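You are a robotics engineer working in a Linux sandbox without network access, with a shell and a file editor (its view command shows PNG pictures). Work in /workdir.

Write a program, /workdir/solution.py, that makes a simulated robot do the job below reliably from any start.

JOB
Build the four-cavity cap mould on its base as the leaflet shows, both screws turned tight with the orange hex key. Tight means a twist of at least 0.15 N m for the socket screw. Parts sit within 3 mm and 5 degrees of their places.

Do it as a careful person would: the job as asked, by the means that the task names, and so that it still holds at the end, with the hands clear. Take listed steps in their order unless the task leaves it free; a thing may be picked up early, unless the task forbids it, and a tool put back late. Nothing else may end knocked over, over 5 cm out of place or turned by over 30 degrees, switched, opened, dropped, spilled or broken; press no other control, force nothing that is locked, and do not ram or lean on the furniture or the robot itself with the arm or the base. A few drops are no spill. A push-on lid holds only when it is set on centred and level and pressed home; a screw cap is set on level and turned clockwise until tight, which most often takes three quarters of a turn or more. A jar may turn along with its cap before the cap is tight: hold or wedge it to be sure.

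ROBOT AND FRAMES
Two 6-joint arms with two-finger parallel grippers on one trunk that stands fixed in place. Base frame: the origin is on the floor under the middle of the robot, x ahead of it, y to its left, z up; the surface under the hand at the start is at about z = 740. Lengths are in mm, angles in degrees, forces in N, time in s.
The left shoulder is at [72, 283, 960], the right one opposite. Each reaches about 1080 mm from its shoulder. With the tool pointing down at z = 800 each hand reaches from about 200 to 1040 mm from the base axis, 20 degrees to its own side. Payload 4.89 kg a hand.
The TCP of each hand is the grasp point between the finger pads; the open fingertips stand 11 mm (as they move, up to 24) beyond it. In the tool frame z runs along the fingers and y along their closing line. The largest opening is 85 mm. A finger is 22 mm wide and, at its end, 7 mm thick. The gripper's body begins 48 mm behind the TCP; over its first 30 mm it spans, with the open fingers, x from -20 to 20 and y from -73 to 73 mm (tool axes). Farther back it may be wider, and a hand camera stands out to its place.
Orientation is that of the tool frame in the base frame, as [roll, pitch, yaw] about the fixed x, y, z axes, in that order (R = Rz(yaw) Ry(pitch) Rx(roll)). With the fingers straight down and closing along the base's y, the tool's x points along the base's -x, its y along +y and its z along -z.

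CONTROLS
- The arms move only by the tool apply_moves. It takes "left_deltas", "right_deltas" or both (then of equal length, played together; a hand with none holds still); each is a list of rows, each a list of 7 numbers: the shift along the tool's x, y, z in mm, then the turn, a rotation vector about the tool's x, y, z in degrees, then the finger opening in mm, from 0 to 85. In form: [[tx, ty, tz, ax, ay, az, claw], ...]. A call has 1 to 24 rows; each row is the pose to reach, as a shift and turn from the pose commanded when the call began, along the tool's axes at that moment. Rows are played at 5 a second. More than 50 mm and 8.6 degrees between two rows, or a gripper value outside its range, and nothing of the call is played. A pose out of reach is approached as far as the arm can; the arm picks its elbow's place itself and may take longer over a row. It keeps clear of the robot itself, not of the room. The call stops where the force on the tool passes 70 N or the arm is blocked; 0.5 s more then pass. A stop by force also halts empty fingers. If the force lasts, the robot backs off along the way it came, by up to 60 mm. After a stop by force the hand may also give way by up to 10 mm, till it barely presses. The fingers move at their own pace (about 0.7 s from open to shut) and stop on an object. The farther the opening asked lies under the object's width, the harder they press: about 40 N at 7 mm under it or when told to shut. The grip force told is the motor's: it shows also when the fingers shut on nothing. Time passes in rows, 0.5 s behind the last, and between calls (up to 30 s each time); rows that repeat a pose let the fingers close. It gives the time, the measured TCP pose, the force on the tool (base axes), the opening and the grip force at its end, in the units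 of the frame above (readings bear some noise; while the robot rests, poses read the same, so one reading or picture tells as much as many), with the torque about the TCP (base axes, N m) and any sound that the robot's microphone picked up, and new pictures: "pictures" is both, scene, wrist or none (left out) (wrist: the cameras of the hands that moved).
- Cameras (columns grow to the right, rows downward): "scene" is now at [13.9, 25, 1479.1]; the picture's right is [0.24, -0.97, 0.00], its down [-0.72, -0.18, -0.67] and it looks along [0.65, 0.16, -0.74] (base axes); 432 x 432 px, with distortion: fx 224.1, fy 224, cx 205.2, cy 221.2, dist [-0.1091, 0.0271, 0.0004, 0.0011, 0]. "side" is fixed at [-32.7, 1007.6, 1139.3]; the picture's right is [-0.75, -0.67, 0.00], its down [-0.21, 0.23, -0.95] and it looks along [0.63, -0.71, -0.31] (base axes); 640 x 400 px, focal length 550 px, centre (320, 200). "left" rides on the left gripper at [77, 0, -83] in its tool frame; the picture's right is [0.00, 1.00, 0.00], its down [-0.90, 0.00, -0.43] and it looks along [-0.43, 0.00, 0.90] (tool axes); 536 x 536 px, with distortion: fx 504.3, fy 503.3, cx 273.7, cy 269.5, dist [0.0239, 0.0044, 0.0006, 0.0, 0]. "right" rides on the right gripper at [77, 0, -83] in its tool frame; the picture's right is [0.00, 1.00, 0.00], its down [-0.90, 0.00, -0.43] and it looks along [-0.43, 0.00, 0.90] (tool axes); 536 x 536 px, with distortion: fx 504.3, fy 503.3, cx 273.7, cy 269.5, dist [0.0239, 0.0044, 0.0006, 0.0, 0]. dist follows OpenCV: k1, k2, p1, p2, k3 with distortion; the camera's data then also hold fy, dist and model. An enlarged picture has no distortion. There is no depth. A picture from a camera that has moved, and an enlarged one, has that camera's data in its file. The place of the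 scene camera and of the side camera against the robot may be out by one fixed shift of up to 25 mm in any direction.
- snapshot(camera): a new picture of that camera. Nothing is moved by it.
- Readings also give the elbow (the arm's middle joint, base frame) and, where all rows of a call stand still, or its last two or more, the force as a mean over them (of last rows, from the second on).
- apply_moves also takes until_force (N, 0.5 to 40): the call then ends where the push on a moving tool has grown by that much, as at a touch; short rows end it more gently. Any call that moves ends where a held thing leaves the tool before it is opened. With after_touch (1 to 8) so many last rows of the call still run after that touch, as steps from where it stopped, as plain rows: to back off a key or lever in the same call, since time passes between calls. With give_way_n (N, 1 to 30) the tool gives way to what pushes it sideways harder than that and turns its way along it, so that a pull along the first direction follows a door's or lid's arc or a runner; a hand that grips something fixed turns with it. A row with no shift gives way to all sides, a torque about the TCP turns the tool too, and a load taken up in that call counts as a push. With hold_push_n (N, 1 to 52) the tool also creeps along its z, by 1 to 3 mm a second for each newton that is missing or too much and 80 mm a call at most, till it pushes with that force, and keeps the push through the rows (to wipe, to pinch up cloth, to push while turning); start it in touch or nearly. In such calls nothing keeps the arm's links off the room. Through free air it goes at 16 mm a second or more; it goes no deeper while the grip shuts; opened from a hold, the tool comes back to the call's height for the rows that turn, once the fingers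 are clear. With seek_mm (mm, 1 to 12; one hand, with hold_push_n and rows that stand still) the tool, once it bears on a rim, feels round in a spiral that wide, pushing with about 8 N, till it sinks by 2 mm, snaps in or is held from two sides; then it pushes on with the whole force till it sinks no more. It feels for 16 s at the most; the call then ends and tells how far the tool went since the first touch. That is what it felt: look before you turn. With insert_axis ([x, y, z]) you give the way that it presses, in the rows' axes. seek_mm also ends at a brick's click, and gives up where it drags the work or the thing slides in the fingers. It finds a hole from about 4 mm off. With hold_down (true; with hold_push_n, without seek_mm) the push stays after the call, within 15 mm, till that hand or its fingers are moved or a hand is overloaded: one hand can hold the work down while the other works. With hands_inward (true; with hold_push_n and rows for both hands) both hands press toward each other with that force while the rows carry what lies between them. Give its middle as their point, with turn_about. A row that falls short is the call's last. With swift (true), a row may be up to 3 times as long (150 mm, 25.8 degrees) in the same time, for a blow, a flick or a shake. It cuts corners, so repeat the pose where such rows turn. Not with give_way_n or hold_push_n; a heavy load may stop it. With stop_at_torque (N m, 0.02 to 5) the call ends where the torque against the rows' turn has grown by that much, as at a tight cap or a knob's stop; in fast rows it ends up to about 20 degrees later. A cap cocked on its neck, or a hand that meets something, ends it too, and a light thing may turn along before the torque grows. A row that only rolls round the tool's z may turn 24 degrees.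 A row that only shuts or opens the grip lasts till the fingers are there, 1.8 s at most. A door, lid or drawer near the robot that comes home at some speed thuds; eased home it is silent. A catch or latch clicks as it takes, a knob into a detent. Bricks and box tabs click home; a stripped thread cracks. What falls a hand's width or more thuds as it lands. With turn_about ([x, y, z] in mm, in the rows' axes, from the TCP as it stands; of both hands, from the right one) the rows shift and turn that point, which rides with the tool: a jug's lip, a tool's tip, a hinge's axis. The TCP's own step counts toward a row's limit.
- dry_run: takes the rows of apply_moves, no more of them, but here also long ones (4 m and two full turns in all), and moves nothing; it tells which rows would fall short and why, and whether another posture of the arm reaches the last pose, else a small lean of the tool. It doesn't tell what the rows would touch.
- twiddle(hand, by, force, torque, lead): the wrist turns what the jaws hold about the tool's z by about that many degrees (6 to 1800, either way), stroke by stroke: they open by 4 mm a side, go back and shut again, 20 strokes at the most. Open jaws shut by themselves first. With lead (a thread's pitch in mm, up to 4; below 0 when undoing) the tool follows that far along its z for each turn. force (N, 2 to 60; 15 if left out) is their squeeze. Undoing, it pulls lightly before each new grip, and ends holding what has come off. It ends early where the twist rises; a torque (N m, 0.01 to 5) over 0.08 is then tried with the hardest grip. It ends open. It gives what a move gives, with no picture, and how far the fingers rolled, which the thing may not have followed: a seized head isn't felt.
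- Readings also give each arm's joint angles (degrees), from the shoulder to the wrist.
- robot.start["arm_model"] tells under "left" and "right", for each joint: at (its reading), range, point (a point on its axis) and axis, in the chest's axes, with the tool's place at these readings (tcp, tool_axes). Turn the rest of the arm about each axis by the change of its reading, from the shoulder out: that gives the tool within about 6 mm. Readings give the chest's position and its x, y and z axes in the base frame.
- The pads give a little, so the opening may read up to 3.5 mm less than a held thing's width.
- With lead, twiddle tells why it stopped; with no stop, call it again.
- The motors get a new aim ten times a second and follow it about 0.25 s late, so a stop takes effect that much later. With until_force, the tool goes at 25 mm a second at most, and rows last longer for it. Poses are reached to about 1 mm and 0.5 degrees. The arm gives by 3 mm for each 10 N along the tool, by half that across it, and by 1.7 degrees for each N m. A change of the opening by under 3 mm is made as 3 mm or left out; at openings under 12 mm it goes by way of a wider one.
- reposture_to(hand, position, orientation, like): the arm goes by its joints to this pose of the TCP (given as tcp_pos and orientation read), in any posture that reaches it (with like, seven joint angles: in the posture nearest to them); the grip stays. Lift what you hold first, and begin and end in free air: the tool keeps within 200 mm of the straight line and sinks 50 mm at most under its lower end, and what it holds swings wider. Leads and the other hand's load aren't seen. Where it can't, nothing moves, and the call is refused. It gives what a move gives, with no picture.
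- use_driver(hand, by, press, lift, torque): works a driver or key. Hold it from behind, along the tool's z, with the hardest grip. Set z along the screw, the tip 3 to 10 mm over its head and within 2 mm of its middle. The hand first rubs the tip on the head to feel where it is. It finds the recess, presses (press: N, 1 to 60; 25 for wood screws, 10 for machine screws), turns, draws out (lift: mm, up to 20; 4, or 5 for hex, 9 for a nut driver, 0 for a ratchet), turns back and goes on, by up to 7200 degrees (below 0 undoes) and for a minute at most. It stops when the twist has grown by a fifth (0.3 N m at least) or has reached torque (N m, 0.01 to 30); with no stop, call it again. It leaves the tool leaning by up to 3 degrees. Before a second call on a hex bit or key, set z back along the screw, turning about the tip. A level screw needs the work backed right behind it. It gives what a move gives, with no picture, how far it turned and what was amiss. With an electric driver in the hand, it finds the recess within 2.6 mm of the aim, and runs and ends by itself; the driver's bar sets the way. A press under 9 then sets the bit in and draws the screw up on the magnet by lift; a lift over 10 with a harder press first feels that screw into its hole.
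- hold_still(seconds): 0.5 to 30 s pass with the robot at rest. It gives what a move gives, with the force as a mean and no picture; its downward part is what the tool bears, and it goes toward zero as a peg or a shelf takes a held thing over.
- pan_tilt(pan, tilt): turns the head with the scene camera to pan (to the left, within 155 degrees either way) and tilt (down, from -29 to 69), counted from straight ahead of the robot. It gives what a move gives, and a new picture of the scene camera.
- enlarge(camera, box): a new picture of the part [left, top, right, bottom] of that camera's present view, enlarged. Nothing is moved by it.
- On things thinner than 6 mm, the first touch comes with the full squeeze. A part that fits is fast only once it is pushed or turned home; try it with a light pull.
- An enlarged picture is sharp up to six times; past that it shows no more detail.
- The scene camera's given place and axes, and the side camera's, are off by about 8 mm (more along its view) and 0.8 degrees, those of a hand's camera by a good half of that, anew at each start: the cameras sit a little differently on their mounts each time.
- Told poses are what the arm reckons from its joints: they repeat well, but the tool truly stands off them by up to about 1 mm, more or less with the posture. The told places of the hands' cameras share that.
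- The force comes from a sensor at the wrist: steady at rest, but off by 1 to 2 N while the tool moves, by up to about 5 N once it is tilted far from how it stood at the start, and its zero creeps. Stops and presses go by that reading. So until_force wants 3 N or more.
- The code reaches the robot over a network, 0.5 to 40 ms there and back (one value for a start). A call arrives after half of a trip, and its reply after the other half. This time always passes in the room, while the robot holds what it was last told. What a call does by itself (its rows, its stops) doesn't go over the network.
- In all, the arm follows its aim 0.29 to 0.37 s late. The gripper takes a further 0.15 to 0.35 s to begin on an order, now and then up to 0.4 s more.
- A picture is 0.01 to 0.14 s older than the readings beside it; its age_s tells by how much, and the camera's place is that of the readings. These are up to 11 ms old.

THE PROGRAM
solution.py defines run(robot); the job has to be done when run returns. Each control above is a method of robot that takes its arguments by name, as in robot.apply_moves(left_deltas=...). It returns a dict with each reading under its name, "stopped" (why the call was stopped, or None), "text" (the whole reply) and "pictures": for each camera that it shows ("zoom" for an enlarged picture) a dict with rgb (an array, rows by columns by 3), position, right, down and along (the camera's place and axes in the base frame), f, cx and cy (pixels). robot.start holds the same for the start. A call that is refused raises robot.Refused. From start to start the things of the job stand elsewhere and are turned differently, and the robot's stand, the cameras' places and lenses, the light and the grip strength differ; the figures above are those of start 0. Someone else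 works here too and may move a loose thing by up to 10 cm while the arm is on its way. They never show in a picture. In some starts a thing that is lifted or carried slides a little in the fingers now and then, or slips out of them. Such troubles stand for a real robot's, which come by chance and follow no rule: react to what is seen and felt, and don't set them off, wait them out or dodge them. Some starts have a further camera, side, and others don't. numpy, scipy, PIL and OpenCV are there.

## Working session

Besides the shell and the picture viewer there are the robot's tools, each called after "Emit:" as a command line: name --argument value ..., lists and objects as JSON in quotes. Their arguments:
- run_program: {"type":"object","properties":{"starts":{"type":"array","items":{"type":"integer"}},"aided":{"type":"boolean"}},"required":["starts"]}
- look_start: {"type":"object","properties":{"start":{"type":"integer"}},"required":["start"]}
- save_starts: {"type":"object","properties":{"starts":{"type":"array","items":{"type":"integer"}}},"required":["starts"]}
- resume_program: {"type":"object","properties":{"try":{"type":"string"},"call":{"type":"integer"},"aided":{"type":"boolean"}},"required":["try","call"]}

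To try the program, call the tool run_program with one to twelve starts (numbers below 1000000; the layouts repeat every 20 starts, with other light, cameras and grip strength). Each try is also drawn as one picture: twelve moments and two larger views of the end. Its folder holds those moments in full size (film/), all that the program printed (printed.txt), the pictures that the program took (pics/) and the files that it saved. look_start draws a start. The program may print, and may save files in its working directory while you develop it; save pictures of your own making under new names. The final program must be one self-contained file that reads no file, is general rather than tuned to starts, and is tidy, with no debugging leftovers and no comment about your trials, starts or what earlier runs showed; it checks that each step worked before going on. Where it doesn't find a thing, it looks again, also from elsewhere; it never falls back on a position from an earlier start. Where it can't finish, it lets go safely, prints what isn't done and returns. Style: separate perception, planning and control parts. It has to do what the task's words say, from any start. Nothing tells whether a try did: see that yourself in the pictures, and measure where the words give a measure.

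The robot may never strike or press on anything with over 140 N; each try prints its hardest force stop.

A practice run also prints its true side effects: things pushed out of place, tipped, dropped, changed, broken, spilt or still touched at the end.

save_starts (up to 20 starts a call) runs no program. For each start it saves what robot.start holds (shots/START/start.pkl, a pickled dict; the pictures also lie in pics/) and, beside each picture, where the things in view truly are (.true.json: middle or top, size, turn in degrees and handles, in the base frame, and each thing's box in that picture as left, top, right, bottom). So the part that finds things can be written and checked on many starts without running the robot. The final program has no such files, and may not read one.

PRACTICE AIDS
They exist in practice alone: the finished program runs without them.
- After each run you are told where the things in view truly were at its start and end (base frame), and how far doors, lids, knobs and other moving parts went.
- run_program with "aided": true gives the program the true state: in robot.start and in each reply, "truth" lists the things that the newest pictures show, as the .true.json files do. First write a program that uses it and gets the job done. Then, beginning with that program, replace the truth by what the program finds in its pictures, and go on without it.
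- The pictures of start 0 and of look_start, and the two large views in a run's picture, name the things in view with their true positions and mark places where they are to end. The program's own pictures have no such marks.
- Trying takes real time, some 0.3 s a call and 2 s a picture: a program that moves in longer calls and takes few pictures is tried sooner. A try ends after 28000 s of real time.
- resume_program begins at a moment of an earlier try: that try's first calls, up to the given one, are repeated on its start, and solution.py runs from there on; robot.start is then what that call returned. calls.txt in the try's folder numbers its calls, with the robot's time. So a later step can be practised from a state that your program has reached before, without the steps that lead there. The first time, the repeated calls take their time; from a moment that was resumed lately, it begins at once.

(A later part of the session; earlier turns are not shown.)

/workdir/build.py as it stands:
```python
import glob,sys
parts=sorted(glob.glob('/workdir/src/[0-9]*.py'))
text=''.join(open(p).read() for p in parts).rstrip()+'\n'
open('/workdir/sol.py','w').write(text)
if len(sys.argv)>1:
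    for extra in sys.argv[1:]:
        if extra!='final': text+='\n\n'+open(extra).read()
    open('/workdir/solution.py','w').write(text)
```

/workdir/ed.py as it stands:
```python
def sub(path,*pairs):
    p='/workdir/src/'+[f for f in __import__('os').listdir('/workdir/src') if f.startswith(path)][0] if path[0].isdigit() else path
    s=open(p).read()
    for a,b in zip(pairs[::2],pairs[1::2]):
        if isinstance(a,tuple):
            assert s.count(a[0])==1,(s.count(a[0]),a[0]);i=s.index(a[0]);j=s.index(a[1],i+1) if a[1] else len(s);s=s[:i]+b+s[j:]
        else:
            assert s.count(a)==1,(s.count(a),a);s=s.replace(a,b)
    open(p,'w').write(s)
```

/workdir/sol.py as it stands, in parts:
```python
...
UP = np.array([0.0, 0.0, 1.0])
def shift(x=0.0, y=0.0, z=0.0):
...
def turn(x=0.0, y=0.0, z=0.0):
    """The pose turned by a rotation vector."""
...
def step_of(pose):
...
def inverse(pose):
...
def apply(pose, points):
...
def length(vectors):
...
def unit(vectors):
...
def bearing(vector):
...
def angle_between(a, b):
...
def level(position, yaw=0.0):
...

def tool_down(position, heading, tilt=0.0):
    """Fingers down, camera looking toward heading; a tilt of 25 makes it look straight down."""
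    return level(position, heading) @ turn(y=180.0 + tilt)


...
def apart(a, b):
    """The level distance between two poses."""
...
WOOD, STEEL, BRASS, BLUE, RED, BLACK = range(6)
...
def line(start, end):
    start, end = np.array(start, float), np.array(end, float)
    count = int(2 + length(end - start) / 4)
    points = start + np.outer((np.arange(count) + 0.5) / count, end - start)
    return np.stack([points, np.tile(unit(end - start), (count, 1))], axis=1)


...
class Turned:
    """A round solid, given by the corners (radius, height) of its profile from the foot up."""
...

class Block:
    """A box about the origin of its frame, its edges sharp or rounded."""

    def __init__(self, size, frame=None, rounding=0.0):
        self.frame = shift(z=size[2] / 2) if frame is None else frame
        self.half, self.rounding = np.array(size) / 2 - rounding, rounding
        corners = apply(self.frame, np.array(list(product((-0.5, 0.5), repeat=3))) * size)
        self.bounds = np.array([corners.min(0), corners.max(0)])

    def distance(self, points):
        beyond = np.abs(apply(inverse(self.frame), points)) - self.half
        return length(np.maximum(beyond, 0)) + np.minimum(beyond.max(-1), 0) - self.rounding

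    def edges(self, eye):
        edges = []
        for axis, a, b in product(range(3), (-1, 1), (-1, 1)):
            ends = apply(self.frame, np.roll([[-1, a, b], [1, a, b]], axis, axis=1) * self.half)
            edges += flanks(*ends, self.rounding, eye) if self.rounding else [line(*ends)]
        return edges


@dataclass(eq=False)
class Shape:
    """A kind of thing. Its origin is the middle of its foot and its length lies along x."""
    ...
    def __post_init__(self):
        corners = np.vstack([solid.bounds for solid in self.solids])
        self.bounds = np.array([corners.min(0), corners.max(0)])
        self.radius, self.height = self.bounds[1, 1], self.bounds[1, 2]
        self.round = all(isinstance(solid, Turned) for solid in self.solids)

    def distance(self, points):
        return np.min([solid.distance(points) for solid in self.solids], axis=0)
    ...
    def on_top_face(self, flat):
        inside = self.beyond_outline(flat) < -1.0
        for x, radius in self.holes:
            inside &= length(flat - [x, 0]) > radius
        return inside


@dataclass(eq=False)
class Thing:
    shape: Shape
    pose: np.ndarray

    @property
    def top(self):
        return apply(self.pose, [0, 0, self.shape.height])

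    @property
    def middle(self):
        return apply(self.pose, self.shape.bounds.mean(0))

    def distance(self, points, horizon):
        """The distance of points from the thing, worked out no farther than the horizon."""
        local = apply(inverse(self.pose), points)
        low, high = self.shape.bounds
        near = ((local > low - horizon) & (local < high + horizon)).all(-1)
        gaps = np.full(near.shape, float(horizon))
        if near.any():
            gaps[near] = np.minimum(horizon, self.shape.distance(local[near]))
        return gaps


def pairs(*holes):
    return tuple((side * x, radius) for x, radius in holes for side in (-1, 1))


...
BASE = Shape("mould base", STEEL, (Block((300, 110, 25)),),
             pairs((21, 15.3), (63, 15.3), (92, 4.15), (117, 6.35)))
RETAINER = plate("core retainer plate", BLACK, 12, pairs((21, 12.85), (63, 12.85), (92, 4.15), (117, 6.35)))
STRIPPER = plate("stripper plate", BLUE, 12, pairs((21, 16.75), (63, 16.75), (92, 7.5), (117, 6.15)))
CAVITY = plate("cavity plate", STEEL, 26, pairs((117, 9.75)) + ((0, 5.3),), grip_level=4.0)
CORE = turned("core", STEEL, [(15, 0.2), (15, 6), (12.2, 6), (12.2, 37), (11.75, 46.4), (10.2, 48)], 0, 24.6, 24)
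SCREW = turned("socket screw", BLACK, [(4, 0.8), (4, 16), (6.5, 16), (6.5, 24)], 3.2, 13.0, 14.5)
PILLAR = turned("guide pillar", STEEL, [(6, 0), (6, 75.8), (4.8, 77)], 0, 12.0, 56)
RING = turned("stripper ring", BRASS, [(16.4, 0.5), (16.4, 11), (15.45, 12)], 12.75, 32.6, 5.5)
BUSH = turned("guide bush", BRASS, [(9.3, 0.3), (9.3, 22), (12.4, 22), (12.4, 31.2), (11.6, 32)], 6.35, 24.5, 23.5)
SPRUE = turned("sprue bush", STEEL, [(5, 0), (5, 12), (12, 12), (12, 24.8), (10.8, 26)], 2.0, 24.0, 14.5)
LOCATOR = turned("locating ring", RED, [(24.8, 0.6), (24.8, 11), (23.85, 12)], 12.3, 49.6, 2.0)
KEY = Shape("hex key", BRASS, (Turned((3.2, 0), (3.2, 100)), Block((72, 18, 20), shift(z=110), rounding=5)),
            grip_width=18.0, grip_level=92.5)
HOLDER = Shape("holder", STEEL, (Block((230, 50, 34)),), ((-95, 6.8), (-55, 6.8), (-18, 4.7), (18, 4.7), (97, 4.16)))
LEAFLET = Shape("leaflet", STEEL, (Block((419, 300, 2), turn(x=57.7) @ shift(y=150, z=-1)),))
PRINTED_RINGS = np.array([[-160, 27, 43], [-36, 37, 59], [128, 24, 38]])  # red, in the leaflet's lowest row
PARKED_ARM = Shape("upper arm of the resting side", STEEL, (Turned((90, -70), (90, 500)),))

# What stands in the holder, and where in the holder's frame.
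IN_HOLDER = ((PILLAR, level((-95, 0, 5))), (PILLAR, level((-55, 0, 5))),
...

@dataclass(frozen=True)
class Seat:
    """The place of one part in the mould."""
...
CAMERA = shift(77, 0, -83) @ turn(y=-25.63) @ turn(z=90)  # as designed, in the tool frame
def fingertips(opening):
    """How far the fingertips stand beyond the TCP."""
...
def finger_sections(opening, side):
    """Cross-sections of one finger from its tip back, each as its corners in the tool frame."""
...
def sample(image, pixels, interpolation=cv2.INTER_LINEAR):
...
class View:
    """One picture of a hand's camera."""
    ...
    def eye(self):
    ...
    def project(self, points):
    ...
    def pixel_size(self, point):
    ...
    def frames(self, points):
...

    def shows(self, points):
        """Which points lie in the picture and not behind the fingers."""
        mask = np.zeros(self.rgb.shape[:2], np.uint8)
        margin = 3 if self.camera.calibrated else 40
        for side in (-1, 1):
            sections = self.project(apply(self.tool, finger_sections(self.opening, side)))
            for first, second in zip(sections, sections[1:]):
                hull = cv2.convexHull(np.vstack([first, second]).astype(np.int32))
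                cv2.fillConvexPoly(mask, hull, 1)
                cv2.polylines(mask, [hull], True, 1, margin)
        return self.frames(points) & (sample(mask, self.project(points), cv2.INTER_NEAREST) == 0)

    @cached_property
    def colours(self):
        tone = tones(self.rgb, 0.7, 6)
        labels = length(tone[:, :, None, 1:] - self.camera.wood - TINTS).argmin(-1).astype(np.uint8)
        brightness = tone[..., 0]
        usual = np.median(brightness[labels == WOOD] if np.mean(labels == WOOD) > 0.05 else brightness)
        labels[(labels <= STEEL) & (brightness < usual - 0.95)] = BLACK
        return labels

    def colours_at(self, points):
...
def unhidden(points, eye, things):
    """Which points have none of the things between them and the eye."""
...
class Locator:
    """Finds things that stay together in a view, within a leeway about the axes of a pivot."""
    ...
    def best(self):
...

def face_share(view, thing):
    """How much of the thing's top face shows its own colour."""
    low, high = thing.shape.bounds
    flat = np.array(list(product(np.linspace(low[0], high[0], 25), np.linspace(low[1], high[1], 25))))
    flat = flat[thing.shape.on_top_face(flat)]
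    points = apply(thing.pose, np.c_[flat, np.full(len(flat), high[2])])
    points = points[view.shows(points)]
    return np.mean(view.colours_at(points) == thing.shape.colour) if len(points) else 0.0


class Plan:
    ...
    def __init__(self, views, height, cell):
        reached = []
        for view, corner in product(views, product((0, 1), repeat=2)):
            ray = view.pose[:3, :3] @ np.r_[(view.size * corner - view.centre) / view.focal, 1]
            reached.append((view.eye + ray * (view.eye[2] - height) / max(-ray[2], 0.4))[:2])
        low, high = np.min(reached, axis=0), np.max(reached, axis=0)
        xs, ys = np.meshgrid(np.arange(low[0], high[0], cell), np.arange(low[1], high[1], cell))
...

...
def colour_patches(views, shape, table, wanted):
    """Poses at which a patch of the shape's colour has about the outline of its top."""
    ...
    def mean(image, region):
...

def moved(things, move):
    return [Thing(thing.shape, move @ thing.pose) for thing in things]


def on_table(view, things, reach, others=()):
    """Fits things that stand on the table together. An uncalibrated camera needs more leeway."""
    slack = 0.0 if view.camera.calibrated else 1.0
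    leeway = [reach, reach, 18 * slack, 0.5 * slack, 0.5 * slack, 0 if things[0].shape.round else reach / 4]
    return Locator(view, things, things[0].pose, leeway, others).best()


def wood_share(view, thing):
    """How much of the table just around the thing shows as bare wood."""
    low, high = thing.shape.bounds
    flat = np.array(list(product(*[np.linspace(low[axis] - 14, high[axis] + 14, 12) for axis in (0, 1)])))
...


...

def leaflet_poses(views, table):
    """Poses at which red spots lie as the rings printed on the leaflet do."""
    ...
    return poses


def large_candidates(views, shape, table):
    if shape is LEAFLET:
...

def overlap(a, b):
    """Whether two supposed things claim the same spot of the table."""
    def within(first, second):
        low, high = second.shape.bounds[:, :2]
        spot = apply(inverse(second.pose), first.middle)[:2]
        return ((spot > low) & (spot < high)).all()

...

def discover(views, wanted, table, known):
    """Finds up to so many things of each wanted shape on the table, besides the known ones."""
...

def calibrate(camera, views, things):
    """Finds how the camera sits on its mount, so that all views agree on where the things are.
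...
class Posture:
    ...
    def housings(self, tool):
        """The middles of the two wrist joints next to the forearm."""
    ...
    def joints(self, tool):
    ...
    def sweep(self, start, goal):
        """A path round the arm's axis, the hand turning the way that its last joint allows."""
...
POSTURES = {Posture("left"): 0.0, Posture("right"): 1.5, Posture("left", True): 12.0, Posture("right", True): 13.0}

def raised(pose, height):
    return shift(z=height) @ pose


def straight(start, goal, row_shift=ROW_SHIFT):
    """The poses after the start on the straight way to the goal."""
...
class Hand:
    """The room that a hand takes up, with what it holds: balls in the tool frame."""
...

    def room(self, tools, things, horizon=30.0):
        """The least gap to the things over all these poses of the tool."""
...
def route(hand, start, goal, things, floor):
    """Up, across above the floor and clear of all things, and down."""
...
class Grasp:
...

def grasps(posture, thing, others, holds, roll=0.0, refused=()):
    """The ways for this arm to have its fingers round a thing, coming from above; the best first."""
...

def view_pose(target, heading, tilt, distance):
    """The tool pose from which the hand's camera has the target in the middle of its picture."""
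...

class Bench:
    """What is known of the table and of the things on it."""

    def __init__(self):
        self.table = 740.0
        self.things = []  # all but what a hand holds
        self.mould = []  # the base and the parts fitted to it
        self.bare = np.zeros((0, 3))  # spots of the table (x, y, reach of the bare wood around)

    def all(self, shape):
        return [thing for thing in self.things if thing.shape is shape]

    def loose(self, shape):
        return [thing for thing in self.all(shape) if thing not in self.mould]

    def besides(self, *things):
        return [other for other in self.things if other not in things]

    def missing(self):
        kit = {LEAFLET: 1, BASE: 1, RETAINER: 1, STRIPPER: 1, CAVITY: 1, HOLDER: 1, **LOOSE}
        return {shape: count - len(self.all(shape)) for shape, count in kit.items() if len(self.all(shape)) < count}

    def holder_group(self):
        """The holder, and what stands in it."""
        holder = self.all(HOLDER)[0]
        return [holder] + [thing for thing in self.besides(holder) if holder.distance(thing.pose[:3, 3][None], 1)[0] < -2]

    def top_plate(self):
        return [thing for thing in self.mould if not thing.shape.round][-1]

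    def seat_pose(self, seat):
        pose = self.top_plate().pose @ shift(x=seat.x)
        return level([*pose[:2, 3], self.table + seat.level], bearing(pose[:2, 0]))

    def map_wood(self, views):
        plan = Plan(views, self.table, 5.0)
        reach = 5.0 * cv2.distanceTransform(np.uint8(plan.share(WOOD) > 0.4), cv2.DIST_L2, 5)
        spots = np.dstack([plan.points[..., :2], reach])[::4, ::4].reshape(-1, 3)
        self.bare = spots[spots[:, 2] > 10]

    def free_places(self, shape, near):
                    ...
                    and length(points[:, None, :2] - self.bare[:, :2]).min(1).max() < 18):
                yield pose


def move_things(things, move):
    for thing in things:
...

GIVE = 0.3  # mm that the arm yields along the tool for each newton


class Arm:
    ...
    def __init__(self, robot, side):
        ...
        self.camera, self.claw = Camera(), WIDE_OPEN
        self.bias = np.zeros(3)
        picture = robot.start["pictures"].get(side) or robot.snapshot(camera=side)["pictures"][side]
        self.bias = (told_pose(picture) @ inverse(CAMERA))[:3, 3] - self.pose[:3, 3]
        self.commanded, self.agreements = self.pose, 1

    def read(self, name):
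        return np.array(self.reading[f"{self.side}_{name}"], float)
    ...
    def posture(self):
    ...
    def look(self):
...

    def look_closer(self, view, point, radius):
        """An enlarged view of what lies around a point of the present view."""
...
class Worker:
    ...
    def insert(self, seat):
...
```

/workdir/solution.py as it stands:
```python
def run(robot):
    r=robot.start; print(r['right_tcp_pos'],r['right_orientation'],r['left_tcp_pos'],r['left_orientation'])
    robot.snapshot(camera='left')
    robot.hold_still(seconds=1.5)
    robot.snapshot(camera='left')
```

View /workdir/tmp/a.png

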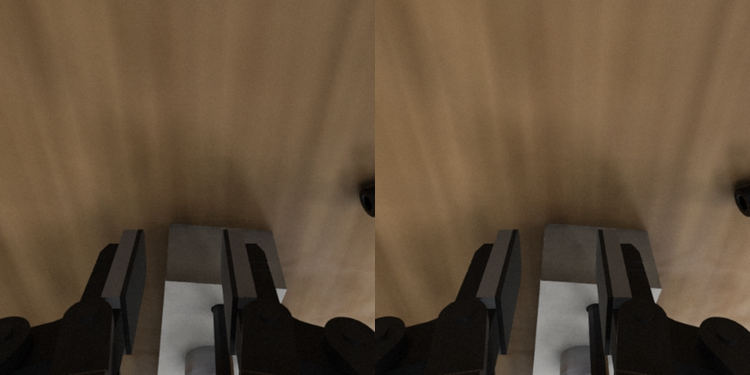

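```bash
cd /workdir && cp -r src tmp/src_v1 && cat > tmp/e1.py <<'E'
import sys; sys.path.insert(0,'/workdir')
from ed import sub
sub('20',
'    count = int(2 + length(end - start) / 4)', '    count = int(max(8, 2 + length(end - start) / 4))',
'class Block:', '''class HexRod:
    """A six-sided upright rod, one corner toward x."""

    def __init__(self, width, height):
        self.width, self.height = width, height
        self.corners = np.array([apply(turn(z=angle), [width / np.sqrt(3), 0, 0]) for angle in range(0, 360, 60)])
        self.bounds = np.array([self.corners.min(0), self.corners.max(0) + height * UP])

    def distance(self, points):
        aside = (points @ unit(np.cross(UP, self.corners)).T).max(-1) - self.width / 2
        return np.maximum(aside, np.abs(points[..., 2] - self.height / 2) - self.height / 2)

    def edges(self, eye):
        order = (self.corners @ np.cross(UP, eye)).argsort()
        return ([line(corner, corner + self.height * UP) for corner in self.corners[order[[0, -1]]]]
                + [line(*pair) for pair in zip(self.corners, np.roll(self.corners, 1, axis=0))])


class Block:''',
'''        self.round = all(isinstance(solid, Turned) for solid in self.solids)
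''', '''        self.round = all(isinstance(solid, Turned) for solid in self.solids)
        self.waist = (self.grip_level + self.height) / 2 * UP  # the middle of what the fingers hold
''',
'''        return inside


@dataclass(eq=False)
class Thing:''', '''        return inside

    @cached_property
    def toppled(self):
        """The poses of a tall round part on its side and on its head, its middle over the origin."""
        if not self.round or self.height < self.radius:
            return []
        outline, poses = self.edges(1000 * UP)[:, 0], []
        for tilts in (np.arange(75, 105, 0.25), [180]):
            trials = [turn(y=tilt) @ shift(z=-self.height / 2) for tilt in tilts]
            rests = [shift(z=-apply(trial, outline)[:, 2].min()) @ trial for trial in trials]
            poses.append(min(rests, key=lambda pose: pose[2, 3]))
        return poses


@dataclass(eq=False)
class Thing:''',
'''    def distance(self, points, horizon):''', '''    @property
    def tilt(self):
        return angle_between(self.pose[:3, 2], UP)

    @property
    def upright(self):
        return self.tilt < 30

    def lifted(self, height):
        return self.pose @ shift(z=height) if self.upright else raised(self.pose, height)

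    def distance(self, points, horizon):''',
'def pairs(*holes):', '''def moved(things, move):
    return [Thing(thing.shape, move @ thing.pose) for thing in things]


def move_things(things, move):
    for thing in things:
        thing.pose = move @ thing.pose


def members(groups):
    return [thing for group in groups for thing in group]


def pairs(*holes):''',
'(Turned((3.2, 0), (3.2, 100)), Block', '(HexRod(5.9, 100), Block',
'HOLDER = Shape(', 'KEY_TIP = Shape("tip of the key", BLACK, (HexRod(5.9, 10),))\nHOLDER = Shape(',
'Turned((90, -70), (90, 500))', 'Turned((75, -55), (75, 500))',
('# What stands in the holder', '@dataclass(frozen=True)\nclass Seat'), '''KEY_SLOT = level((97, 0, 5), 90)  # in the holder's frame


def whole_kit():
    """All that stands on the table, in groups that stay together. The first of a group carries the rest."""
    holder = [Thing(HOLDER, np.eye(4)), Thing(PILLAR, shift(-95, 0, 5)), Thing(PILLAR, shift(-55, 0, 5)),
              Thing(SPRUE, shift(56, 0, 22)), Thing(KEY, KEY_SLOT)]
    singles = [LEAFLET, BASE, RETAINER, STRIPPER, CAVITY, LOCATOR] + 4 * [CORE, RING] + 2 * [BUSH, SCREW]
    return [holder] + [[Thing(shape, np.eye(4))] for shape in singles]


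''')
sub('10','def tool_down(', '''def raised(pose, height):
    return shift(z=height) @ pose


def tool_down(''')
sub('30',
('def face_share(view, thing):','    low, high'), '''def face_share(view, thing, colour):
    """How much of the thing's top face shows a colour."""
''',
'== thing.shape.colour) if len(points) else 0.0', '== colour) if len(points) else 0.0',
('def moved(things, move):','def wood_share'), '''def colour_share(view, thing, colour):
    """How much of a thing on the table shows a colour."""
    if thing.upright:
        return face_share(view, thing, colour)
    points = np.linspace(thing.pose[:3, 3], thing.top, 12)[1:-1]
    return np.mean(view.shows(points) & (view.colours_at(points) == colour))


def on_table(view, things, reach, others=(), any_way_round=False):
    """Fits things that stand on the table together. An uncalibrated camera needs more leeway."""
    first, slack = things[0], 0.0 if view.camera.calibrated else 1.0
    lying = abs(first.tilt - 90) < 30
    yaw = (180 if any_way_round else 3 * reach) if lying else 0 if first.shape.round else reach / 4
    pivot = first.pose if first.upright else level(first.middle)
    return Locator(view, things, pivot, [reach, reach, 18 * slack, slack / 2, slack / 2, yaw], others).best()


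''',
('def wood_share','def leaflet_poses'), '''def wood_share(view, thing, table):
    """How much of the table just around the thing shows as bare wood."""
    frame = level([*thing.pose[:2, 3], table], bearing(thing.pose[:2, 1]) - 90)
    corners = apply(inverse(frame) @ thing.pose, list(product(*thing.shape.bounds.T)))[:, :2]
    low, high = corners.min(0), corners.max(0)
    flat = np.array(list(product(*np.linspace(low - 14, high + 14, 12).T)))
    rim = flat[np.maximum(low - flat, flat - high).max(1) > 13]
    points = apply(frame, np.c_[rim, np.zeros(len(rim))])
    points = points[view.shows(points)]
    return np.mean(view.colours_at(points) == WOOD) if len(points) else 0.0


def sighting(views, things, table, others=()):
    """Checks a supposed group of things. Gives a merit, and its first thing where the views show it."""
    counts, merits, found = [], [], []
    for view in views:
        fit = on_table(view, things, 12.0, others, any_way_round=True)
        if fit.count >= 25:
            first = moved(things, fit.move)[0]
            ray = first.top - view.eye
            foot = first.pose[:3, 3] + ray * (things[0].top - first.top)[2] / ray[2]
            colour = 1.0 if first.shape is LEAFLET else colour_share(view, first, first.shape.colour)
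            counts.append(fit.count)
            merits.append(fit.support * min(1.0, colour / 0.5) * min(1.0, wood_share(view, first, table) / 0.35))
            found.append(Thing(first.shape, level(foot, bearing(first.pose[:2, 0]))) if first.upright else first)
    if not found:
        return 0.0, things[0]
    return np.average(merits, weights=counts), found[np.argmax(np.multiply(counts, merits))]


''',
('def large_candidates','def overlap'), '''def large_candidates(views, group, table):
    shape, own = group[0].shape, moved(group, inverse(group[0].pose))
    if shape is LEAFLET:
        poses = leaflet_poses(views, table)
    else:
        markers = {shape, [thing.shape for thing in group if thing.shape.holes and not thing.shape.round][-1]}
        poses = [pose @ turn(z=yaw) for marker in markers for pose in colour_patches(views, marker, table, 4)
                 for yaw in ((0, 180) if len(group) > 1 else (0,))]
    return [sighting(views, moved(own, pose), table) for pose in poses]


def small_candidates(views, shape, table, others):
    return [sighting([view], [Thing(shape, pose @ stance)], table, others)
            for view in views for pose in colour_patches([view], shape, table, 10)
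            if not any(overlap(Thing(shape, pose), other) for other in others)
            for stance in [np.eye(4)]] + [
        sighting([view], [Thing(shape, pose @ stance)], table, others)
        for view in views if view.camera.calibrated for stance in shape.toppled
        for pose in unexplained_patches(view, Thing(shape, stance), table, others)]


def unexplained_patches(view, thing, table, others):
    """Spots of the table over which the thing's colour shows, though no known thing is there."""
    mask = np.uint8(view.colours == thing.shape.colour) & view.beside_fingers
    for other in others:
        for solid in other.shape.solids:
            corners = view.project(apply(other.pose, list(product(*solid.bounds.T))))
            cv2.fillConvexPoly(mask, cv2.convexHull(np.clip(corners, -9999, 9999).astype(np.int32)), 0)
    _, _, stats, middles = cv2.connectedComponentsWithStats(cv2.morphologyEx(mask, cv2.MORPH_CLOSE, np.ones((5, 5))))
    poses = []
    for index in 1 + np.argsort(-stats[1:, cv2.CC_STAT_AREA])[:6]:
        spot = view.on_level(middles[index], table + thing.middle[2])
        if 0.4 < stats[index, cv2.CC_STAT_AREA] * view.pixel_size(spot) ** 2 / thing.shape.radius / thing.shape.height < 6:
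            poses.append(level([*spot[:2], table]))
    return poses


''',
'''        low, high = second.shape.bounds[:, :2]
        spot = apply(inverse(second.pose), first.middle)[:2]
''','''        low, high = second.shape.bounds
        spot = apply(inverse(second.pose), [*first.middle[:2], second.middle[2]])
''',
('def discover','def calibrate'), '''def discover(views, lost, table, known):
    """Looks on the table for the lost groups. Gives those that it finds, moved to where they are."""
    found = []
    for small in (False, True):
        candidates = []
        for shape, group in {group[0].shape: group for group in lost if group[0].shape.round == small}.items():
            candidates += (small_candidates(views, shape, table, known + members(found)) if small
                           else large_candidates(views, group, table))
        for merit, first in sorted(candidates, key=lambda entry: -entry[0]):
            wanted = [group for group in lost if group[0].shape is first.shape and group not in found]
            taken = any(overlap(first, other) for other in known + members(found))
            if wanted and merit > (0.55 if small else 0.4) and not taken:
                move_things(wanted[0], first.pose @ inverse(wanted[0][0].pose))
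                found.append(wanted[0])
    return found


''',
('    def shows(self, points):','    @cached_property\n    def colours'), '''    def on_level(self, pixel, height):
        """The point at this height that a pixel shows."""
        ray = self.pose[:3, :3] @ np.r_[(pixel - self.centre) / self.focal, 1]
        return self.eye + ray * (self.eye[2] - height) / max(-ray[2], 0.4)

    @property
    def beside_fingers(self):
        mask = np.ones(self.rgb.shape[:2], np.uint8)
        margin = 3 if self.camera.calibrated else 40
        for side in (-1, 1):
            sections = self.project(apply(self.tool, finger_sections(self.opening, side)))
            for first, second in zip(sections, sections[1:]):
                hull = cv2.convexHull(np.vstack([first, second]).astype(np.int32))
                cv2.fillConvexPoly(mask, hull, 0)
                cv2.polylines(mask, [hull], True, 0, margin)
        return mask

    def shows(self, points):
        """Which points lie in the picture and not behind the fingers."""
        return self.frames(points) & (sample(self.beside_fingers, self.project(points), cv2.INTER_NEAREST) > 0)

''',
('        reached = []\n','        low, high = np.min(reached'), '''        reached = [view.on_level(view.size * corner, height)[:2] for view in views for corner in product((0, 1), repeat=2)]
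''')
sub('40',
'''def raised(pose, height):
    return shift(z=height) @ pose


''','',
('    def room(self, tools, things','@dataclass\nclass Grasp'), '''        self.radii = np.r_[self.balls[:, 3], 55, 55]

    def centres(self, tools):
        return np.array([np.vstack([apply(tool, self.balls[:, :3]), *self.posture.housings(tool)]) for tool in tools])

    def room(self, tools, things, horizon=30.0):
        """The least gap to the things over all these poses of the tool."""
        centres = self.centres(tools)
        return min([horizon] + [(thing.distance(centres, horizon + 60) - self.radii).min() for thing in things])

    def lowest(self, tools):
        return (self.centres(tools)[..., 2] - self.radii).min()

    def slack(self, tools):
        """The least slack of the joints; a centimetre of room from the resting arm counts as a degree."""
        resting_arm = Thing(PARKED_ARM, shift(195, -400 * self.posture.outward, 960))
        return min([self.room(tools, [resting_arm], 300) / 10] + [self.posture.slack(tool) for tool in tools])


''',
'body])\n\n        self.radii','body])\n        self.radii',
('def grasps(posture','def view_pose'), '''def righting_holds(thing, table):
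    """Holds for a toppled thing. The hand leans toward its top, to lean less when it stands it up."""
    shape, holds = thing.shape, []
    height = apply(thing.pose, shape.waist)[2] - table
    for lean in (30, 40, 18):
        depth = min(12.0, (height - 1.2 - 6 * np.sin(np.radians(lean))) / np.cos(np.radians(lean)))
        holds.append(inverse(shift(*shape.waist) @ turn(y=180 + thing.tilt - lean)
                             @ shift(-5, 0, depth - fingertips(shape.grip_width))))
    return holds


''',
('class Bench:','    def top_plate'), '''class Bench:
    """What is known of the table and of the things on it, and the ways of a hand among them."""

    def __init__(self):
        self.table = 740.0
        self.groups, self.lost = [], whole_kit()  # what a hand holds is in neither
        self.mould, self.holder = [next(group for group in self.lost if group[0].shape is shape)
                                   for shape in (BASE, HOLDER)]
        self.bare = np.zeros((0, 3))  # spots of the table (x, y, reach of the bare wood around)
        self.refused = []  # (posture, goal) of the moves that could not be made

    @property
    def things(self):
        return members(self.groups)

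    def loose(self, shape):
        return [thing for thing in self.things if thing.shape is shape and thing not in self.mould]

    def besides(self, *things):
        return [other for other in self.things if other not in things]

    def group_of(self, thing):
        return next(group for group in self.groups if thing in group)

    def take(self, thing):
        self.group_of(thing).remove(thing)
        self.groups = [group for group in self.groups if group]

    def lose(self, group):
        self.groups.remove(group)
        self.lost.append(group)

    def update(self, views):
        """Gives up the things in whose place the views show bare wood, and looks for all that are lost."""
        for group in list(self.groups):
            if group[0].shape is not LEAFLET and any(
                    view.camera.calibrated and view.shows(group[0].top[None])[0]
                    and colour_share(view, group[0], WOOD) > 0.6 for view in views):
                self.lose(group)
        found = discover(views, self.lost, self.table, self.things)
        self.groups, self.lost = self.groups + found, [group for group in self.lost if group not in found]

''',
('''def move_things''',None), '''    def route(self, hand, start, goal):
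        """Up, across well above the table and clear of all things, and down; None if there is no way."""
        unplaced = [thing.shape.height + 20 for thing in members(self.lost)]
        for height in min(start[2, 3], goal[2, 3]) + np.arange(0, 400, 15):
            across = hand.posture.sweep(*[raised(tool, max(0, height - tool[2, 3])) for tool in (start, goal)])
            if (hand.lowest(across) >= self.table + max([65, *unplaced])
                    and hand.room(across, self.things) >= 22 and hand.slack(across) > 0):
                up = straight(start, across[0]) if height > start[2, 3] else []
                down = straight(across[-1], goal) if height > goal[2, 3] else []
                return up + across[1:] + down
        return None

    def grasps(self, posture, thing, holds, roll=0.0):
        """The ways for this arm to have its fingers round a thing, coming from above; the best first."""
        others, found = self.besides(thing), []
        for rank, (hold, gap) in enumerate(product(holds, (16, 8))):
            opening = thing.shape.grip_width + gap
            hand = Hand(posture, opening)
            for spin in range(0, 360, 15 if thing.shape.round else 180):
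                grasp = Grasp(posture, hold, spin, opening, POSTURES[posture] + rank / 2)
                tool = grasp.tool(thing.pose)
                slack = hand.slack([tool, raised(tool, 100 if posture.flipped else 170)])
                last_joint = posture.joints(tool)[6]
                if slack < 1.5 or abs(last_joint) > 163 or abs(tool[2, 1]) > 0.1 or hand.lowest([tool]) < self.table + 0.5:
                    continue
                room = hand.room([raised(tool, height) for height in (0, 15, 35, 60, 90)], others)
                if room > 0.8:
                    hidden = not unhidden(thing.top[None], apply(raised(tool, 60), CAMERA[:3, 3]), others)[0]
                    failures = sum(posture == by and apart(tool, goal) < 90 for by, goal in self.refused)
                    grasp.cost += 20 / room + 15 / slack + 20 * hidden + 15 * failures + abs(last_joint - roll) / 100
                    found.append(grasp)
            if any(grasp.cost < POSTURES[posture] + rank / 2 + 5 for grasp in found):
                break
        return sorted(found, key=lambda grasp: grasp.cost)


''',
'                yield pose\n\n\n    def route','                yield pose\n\n    def route')
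sub('50',
('        self.bias = np.zeros(3)','        self.commanded, self.agreements = self.pose, 1\n\n    def read'),'''        self.bias = np.zeros(3)
        self.first_view = self.look()
        self.bias = self.first_view.tool[:3, 3] - self.pose[:3, 3]
''',
('    def look_closer',None),'''    def look_closer(self, point, radius):
        """An enlarged view of what lies around a point."""
        view = self.first_view
        point = apply(view.tool @ inverse(self.pose), point)
        half = np.clip(radius / view.pixel_size(point), 45, view.size.min() / 2)
        middle = np.clip(view.project(point), half, view.size - half)
        box = [int(value) for value in np.r_[middle - half, middle + half]]
        return View(self.robot.enlarge(camera=self.side, box=box)["pictures"]["zoom"], self.camera, self.opening)


''',
'GIVE = 0.3  # mm that the arm yields along the tool for each newton\n\n','')
E
python3 tmp/e1.py && python3 build.py && python3 -c "
from sol import *
for s in (SCREW,CORE,BUSH,SPRUE,PILLAR,RING): print(s.name,[step_of(p).round(1) for p in s.toppled])"; grep -n '^table' runs/020_start*/log.txt | cut -c1-250
```

```text
socket screw [array([-11.6,   0. ,   3.7,   0. ,  75. ,   0. ]), array([ -0.,   0.,  24.,   0., 180.,   0.])]
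core [array([-23.2,   0. ,  14.4,   0. ,  75. ,   0. ]), array([ -0.,   0.,  48.,   0., 180.,   0.])]
guide bush [array([-15.5,   0. ,   8.9,   0. ,  75. ,   0. ]), array([ -0.,   0.,  32.,   0., 180.,   0.])]
sprue bush [array([-12.6,   0. ,   8.5,   0. ,  75. ,   0. ]), array([ -0.,   0.,  26.,   0., 180.,   0.])]
guide pillar [array([-37.2,   0. ,   5.8,   0. ,  75. ,   0. ]), array([ -0.,   0.,  77.,   0., 180.,   0.])]
stripper ring []
runs/020_start1/log.txt:2:table 740.6987312117346 [array([ 3.69,  3.41, -9.33,  0.36,  0.4 , -0.52]), array([ 0.69,  3.07,  7.38, -0.21, -0.  , -0.6 ])] [array([-0.3 , -0.55, -0.09]), array([ 0.95, -0.02, -1.23])] {}
runs/020_start22/log.txt:2:table 739.5384543022483 [array([-4.17,  2.9 ,  2.28,  0.05,  0.18,  0.09]), array([0.49, 4.3 , 7.4 , 0.18, 0.09, 0.35])] [array([-0.02,  0.74,  0.39]), array([-0.86, -0.1 , -1.05])] {}
runs/020_start27/log.txt:2:table 740.0958378482012 [array([ 4.82, -2.73, -2.31,  0.02, -0.41,  0.18]), array([-1.41,  0.59,  3.01, -0.16,  0.36,  0.11])] [array([-0.61, -0.21,  0.11]), array([ 0.06, -0.86, -0.92])] {}
runs/020_start28/log.txt:2:table 739.8304602281189 [array([ 4.38,  0.68, -2.92,  0.04, -0.55,  0.02]), array([ 0.16, -0.26,  5.61,  0.45, -0.43,  0.22])] [array([ 0.3 , -0.33,  0.  ]), array([ 0.14,  0.54, -1.16])] {}
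```

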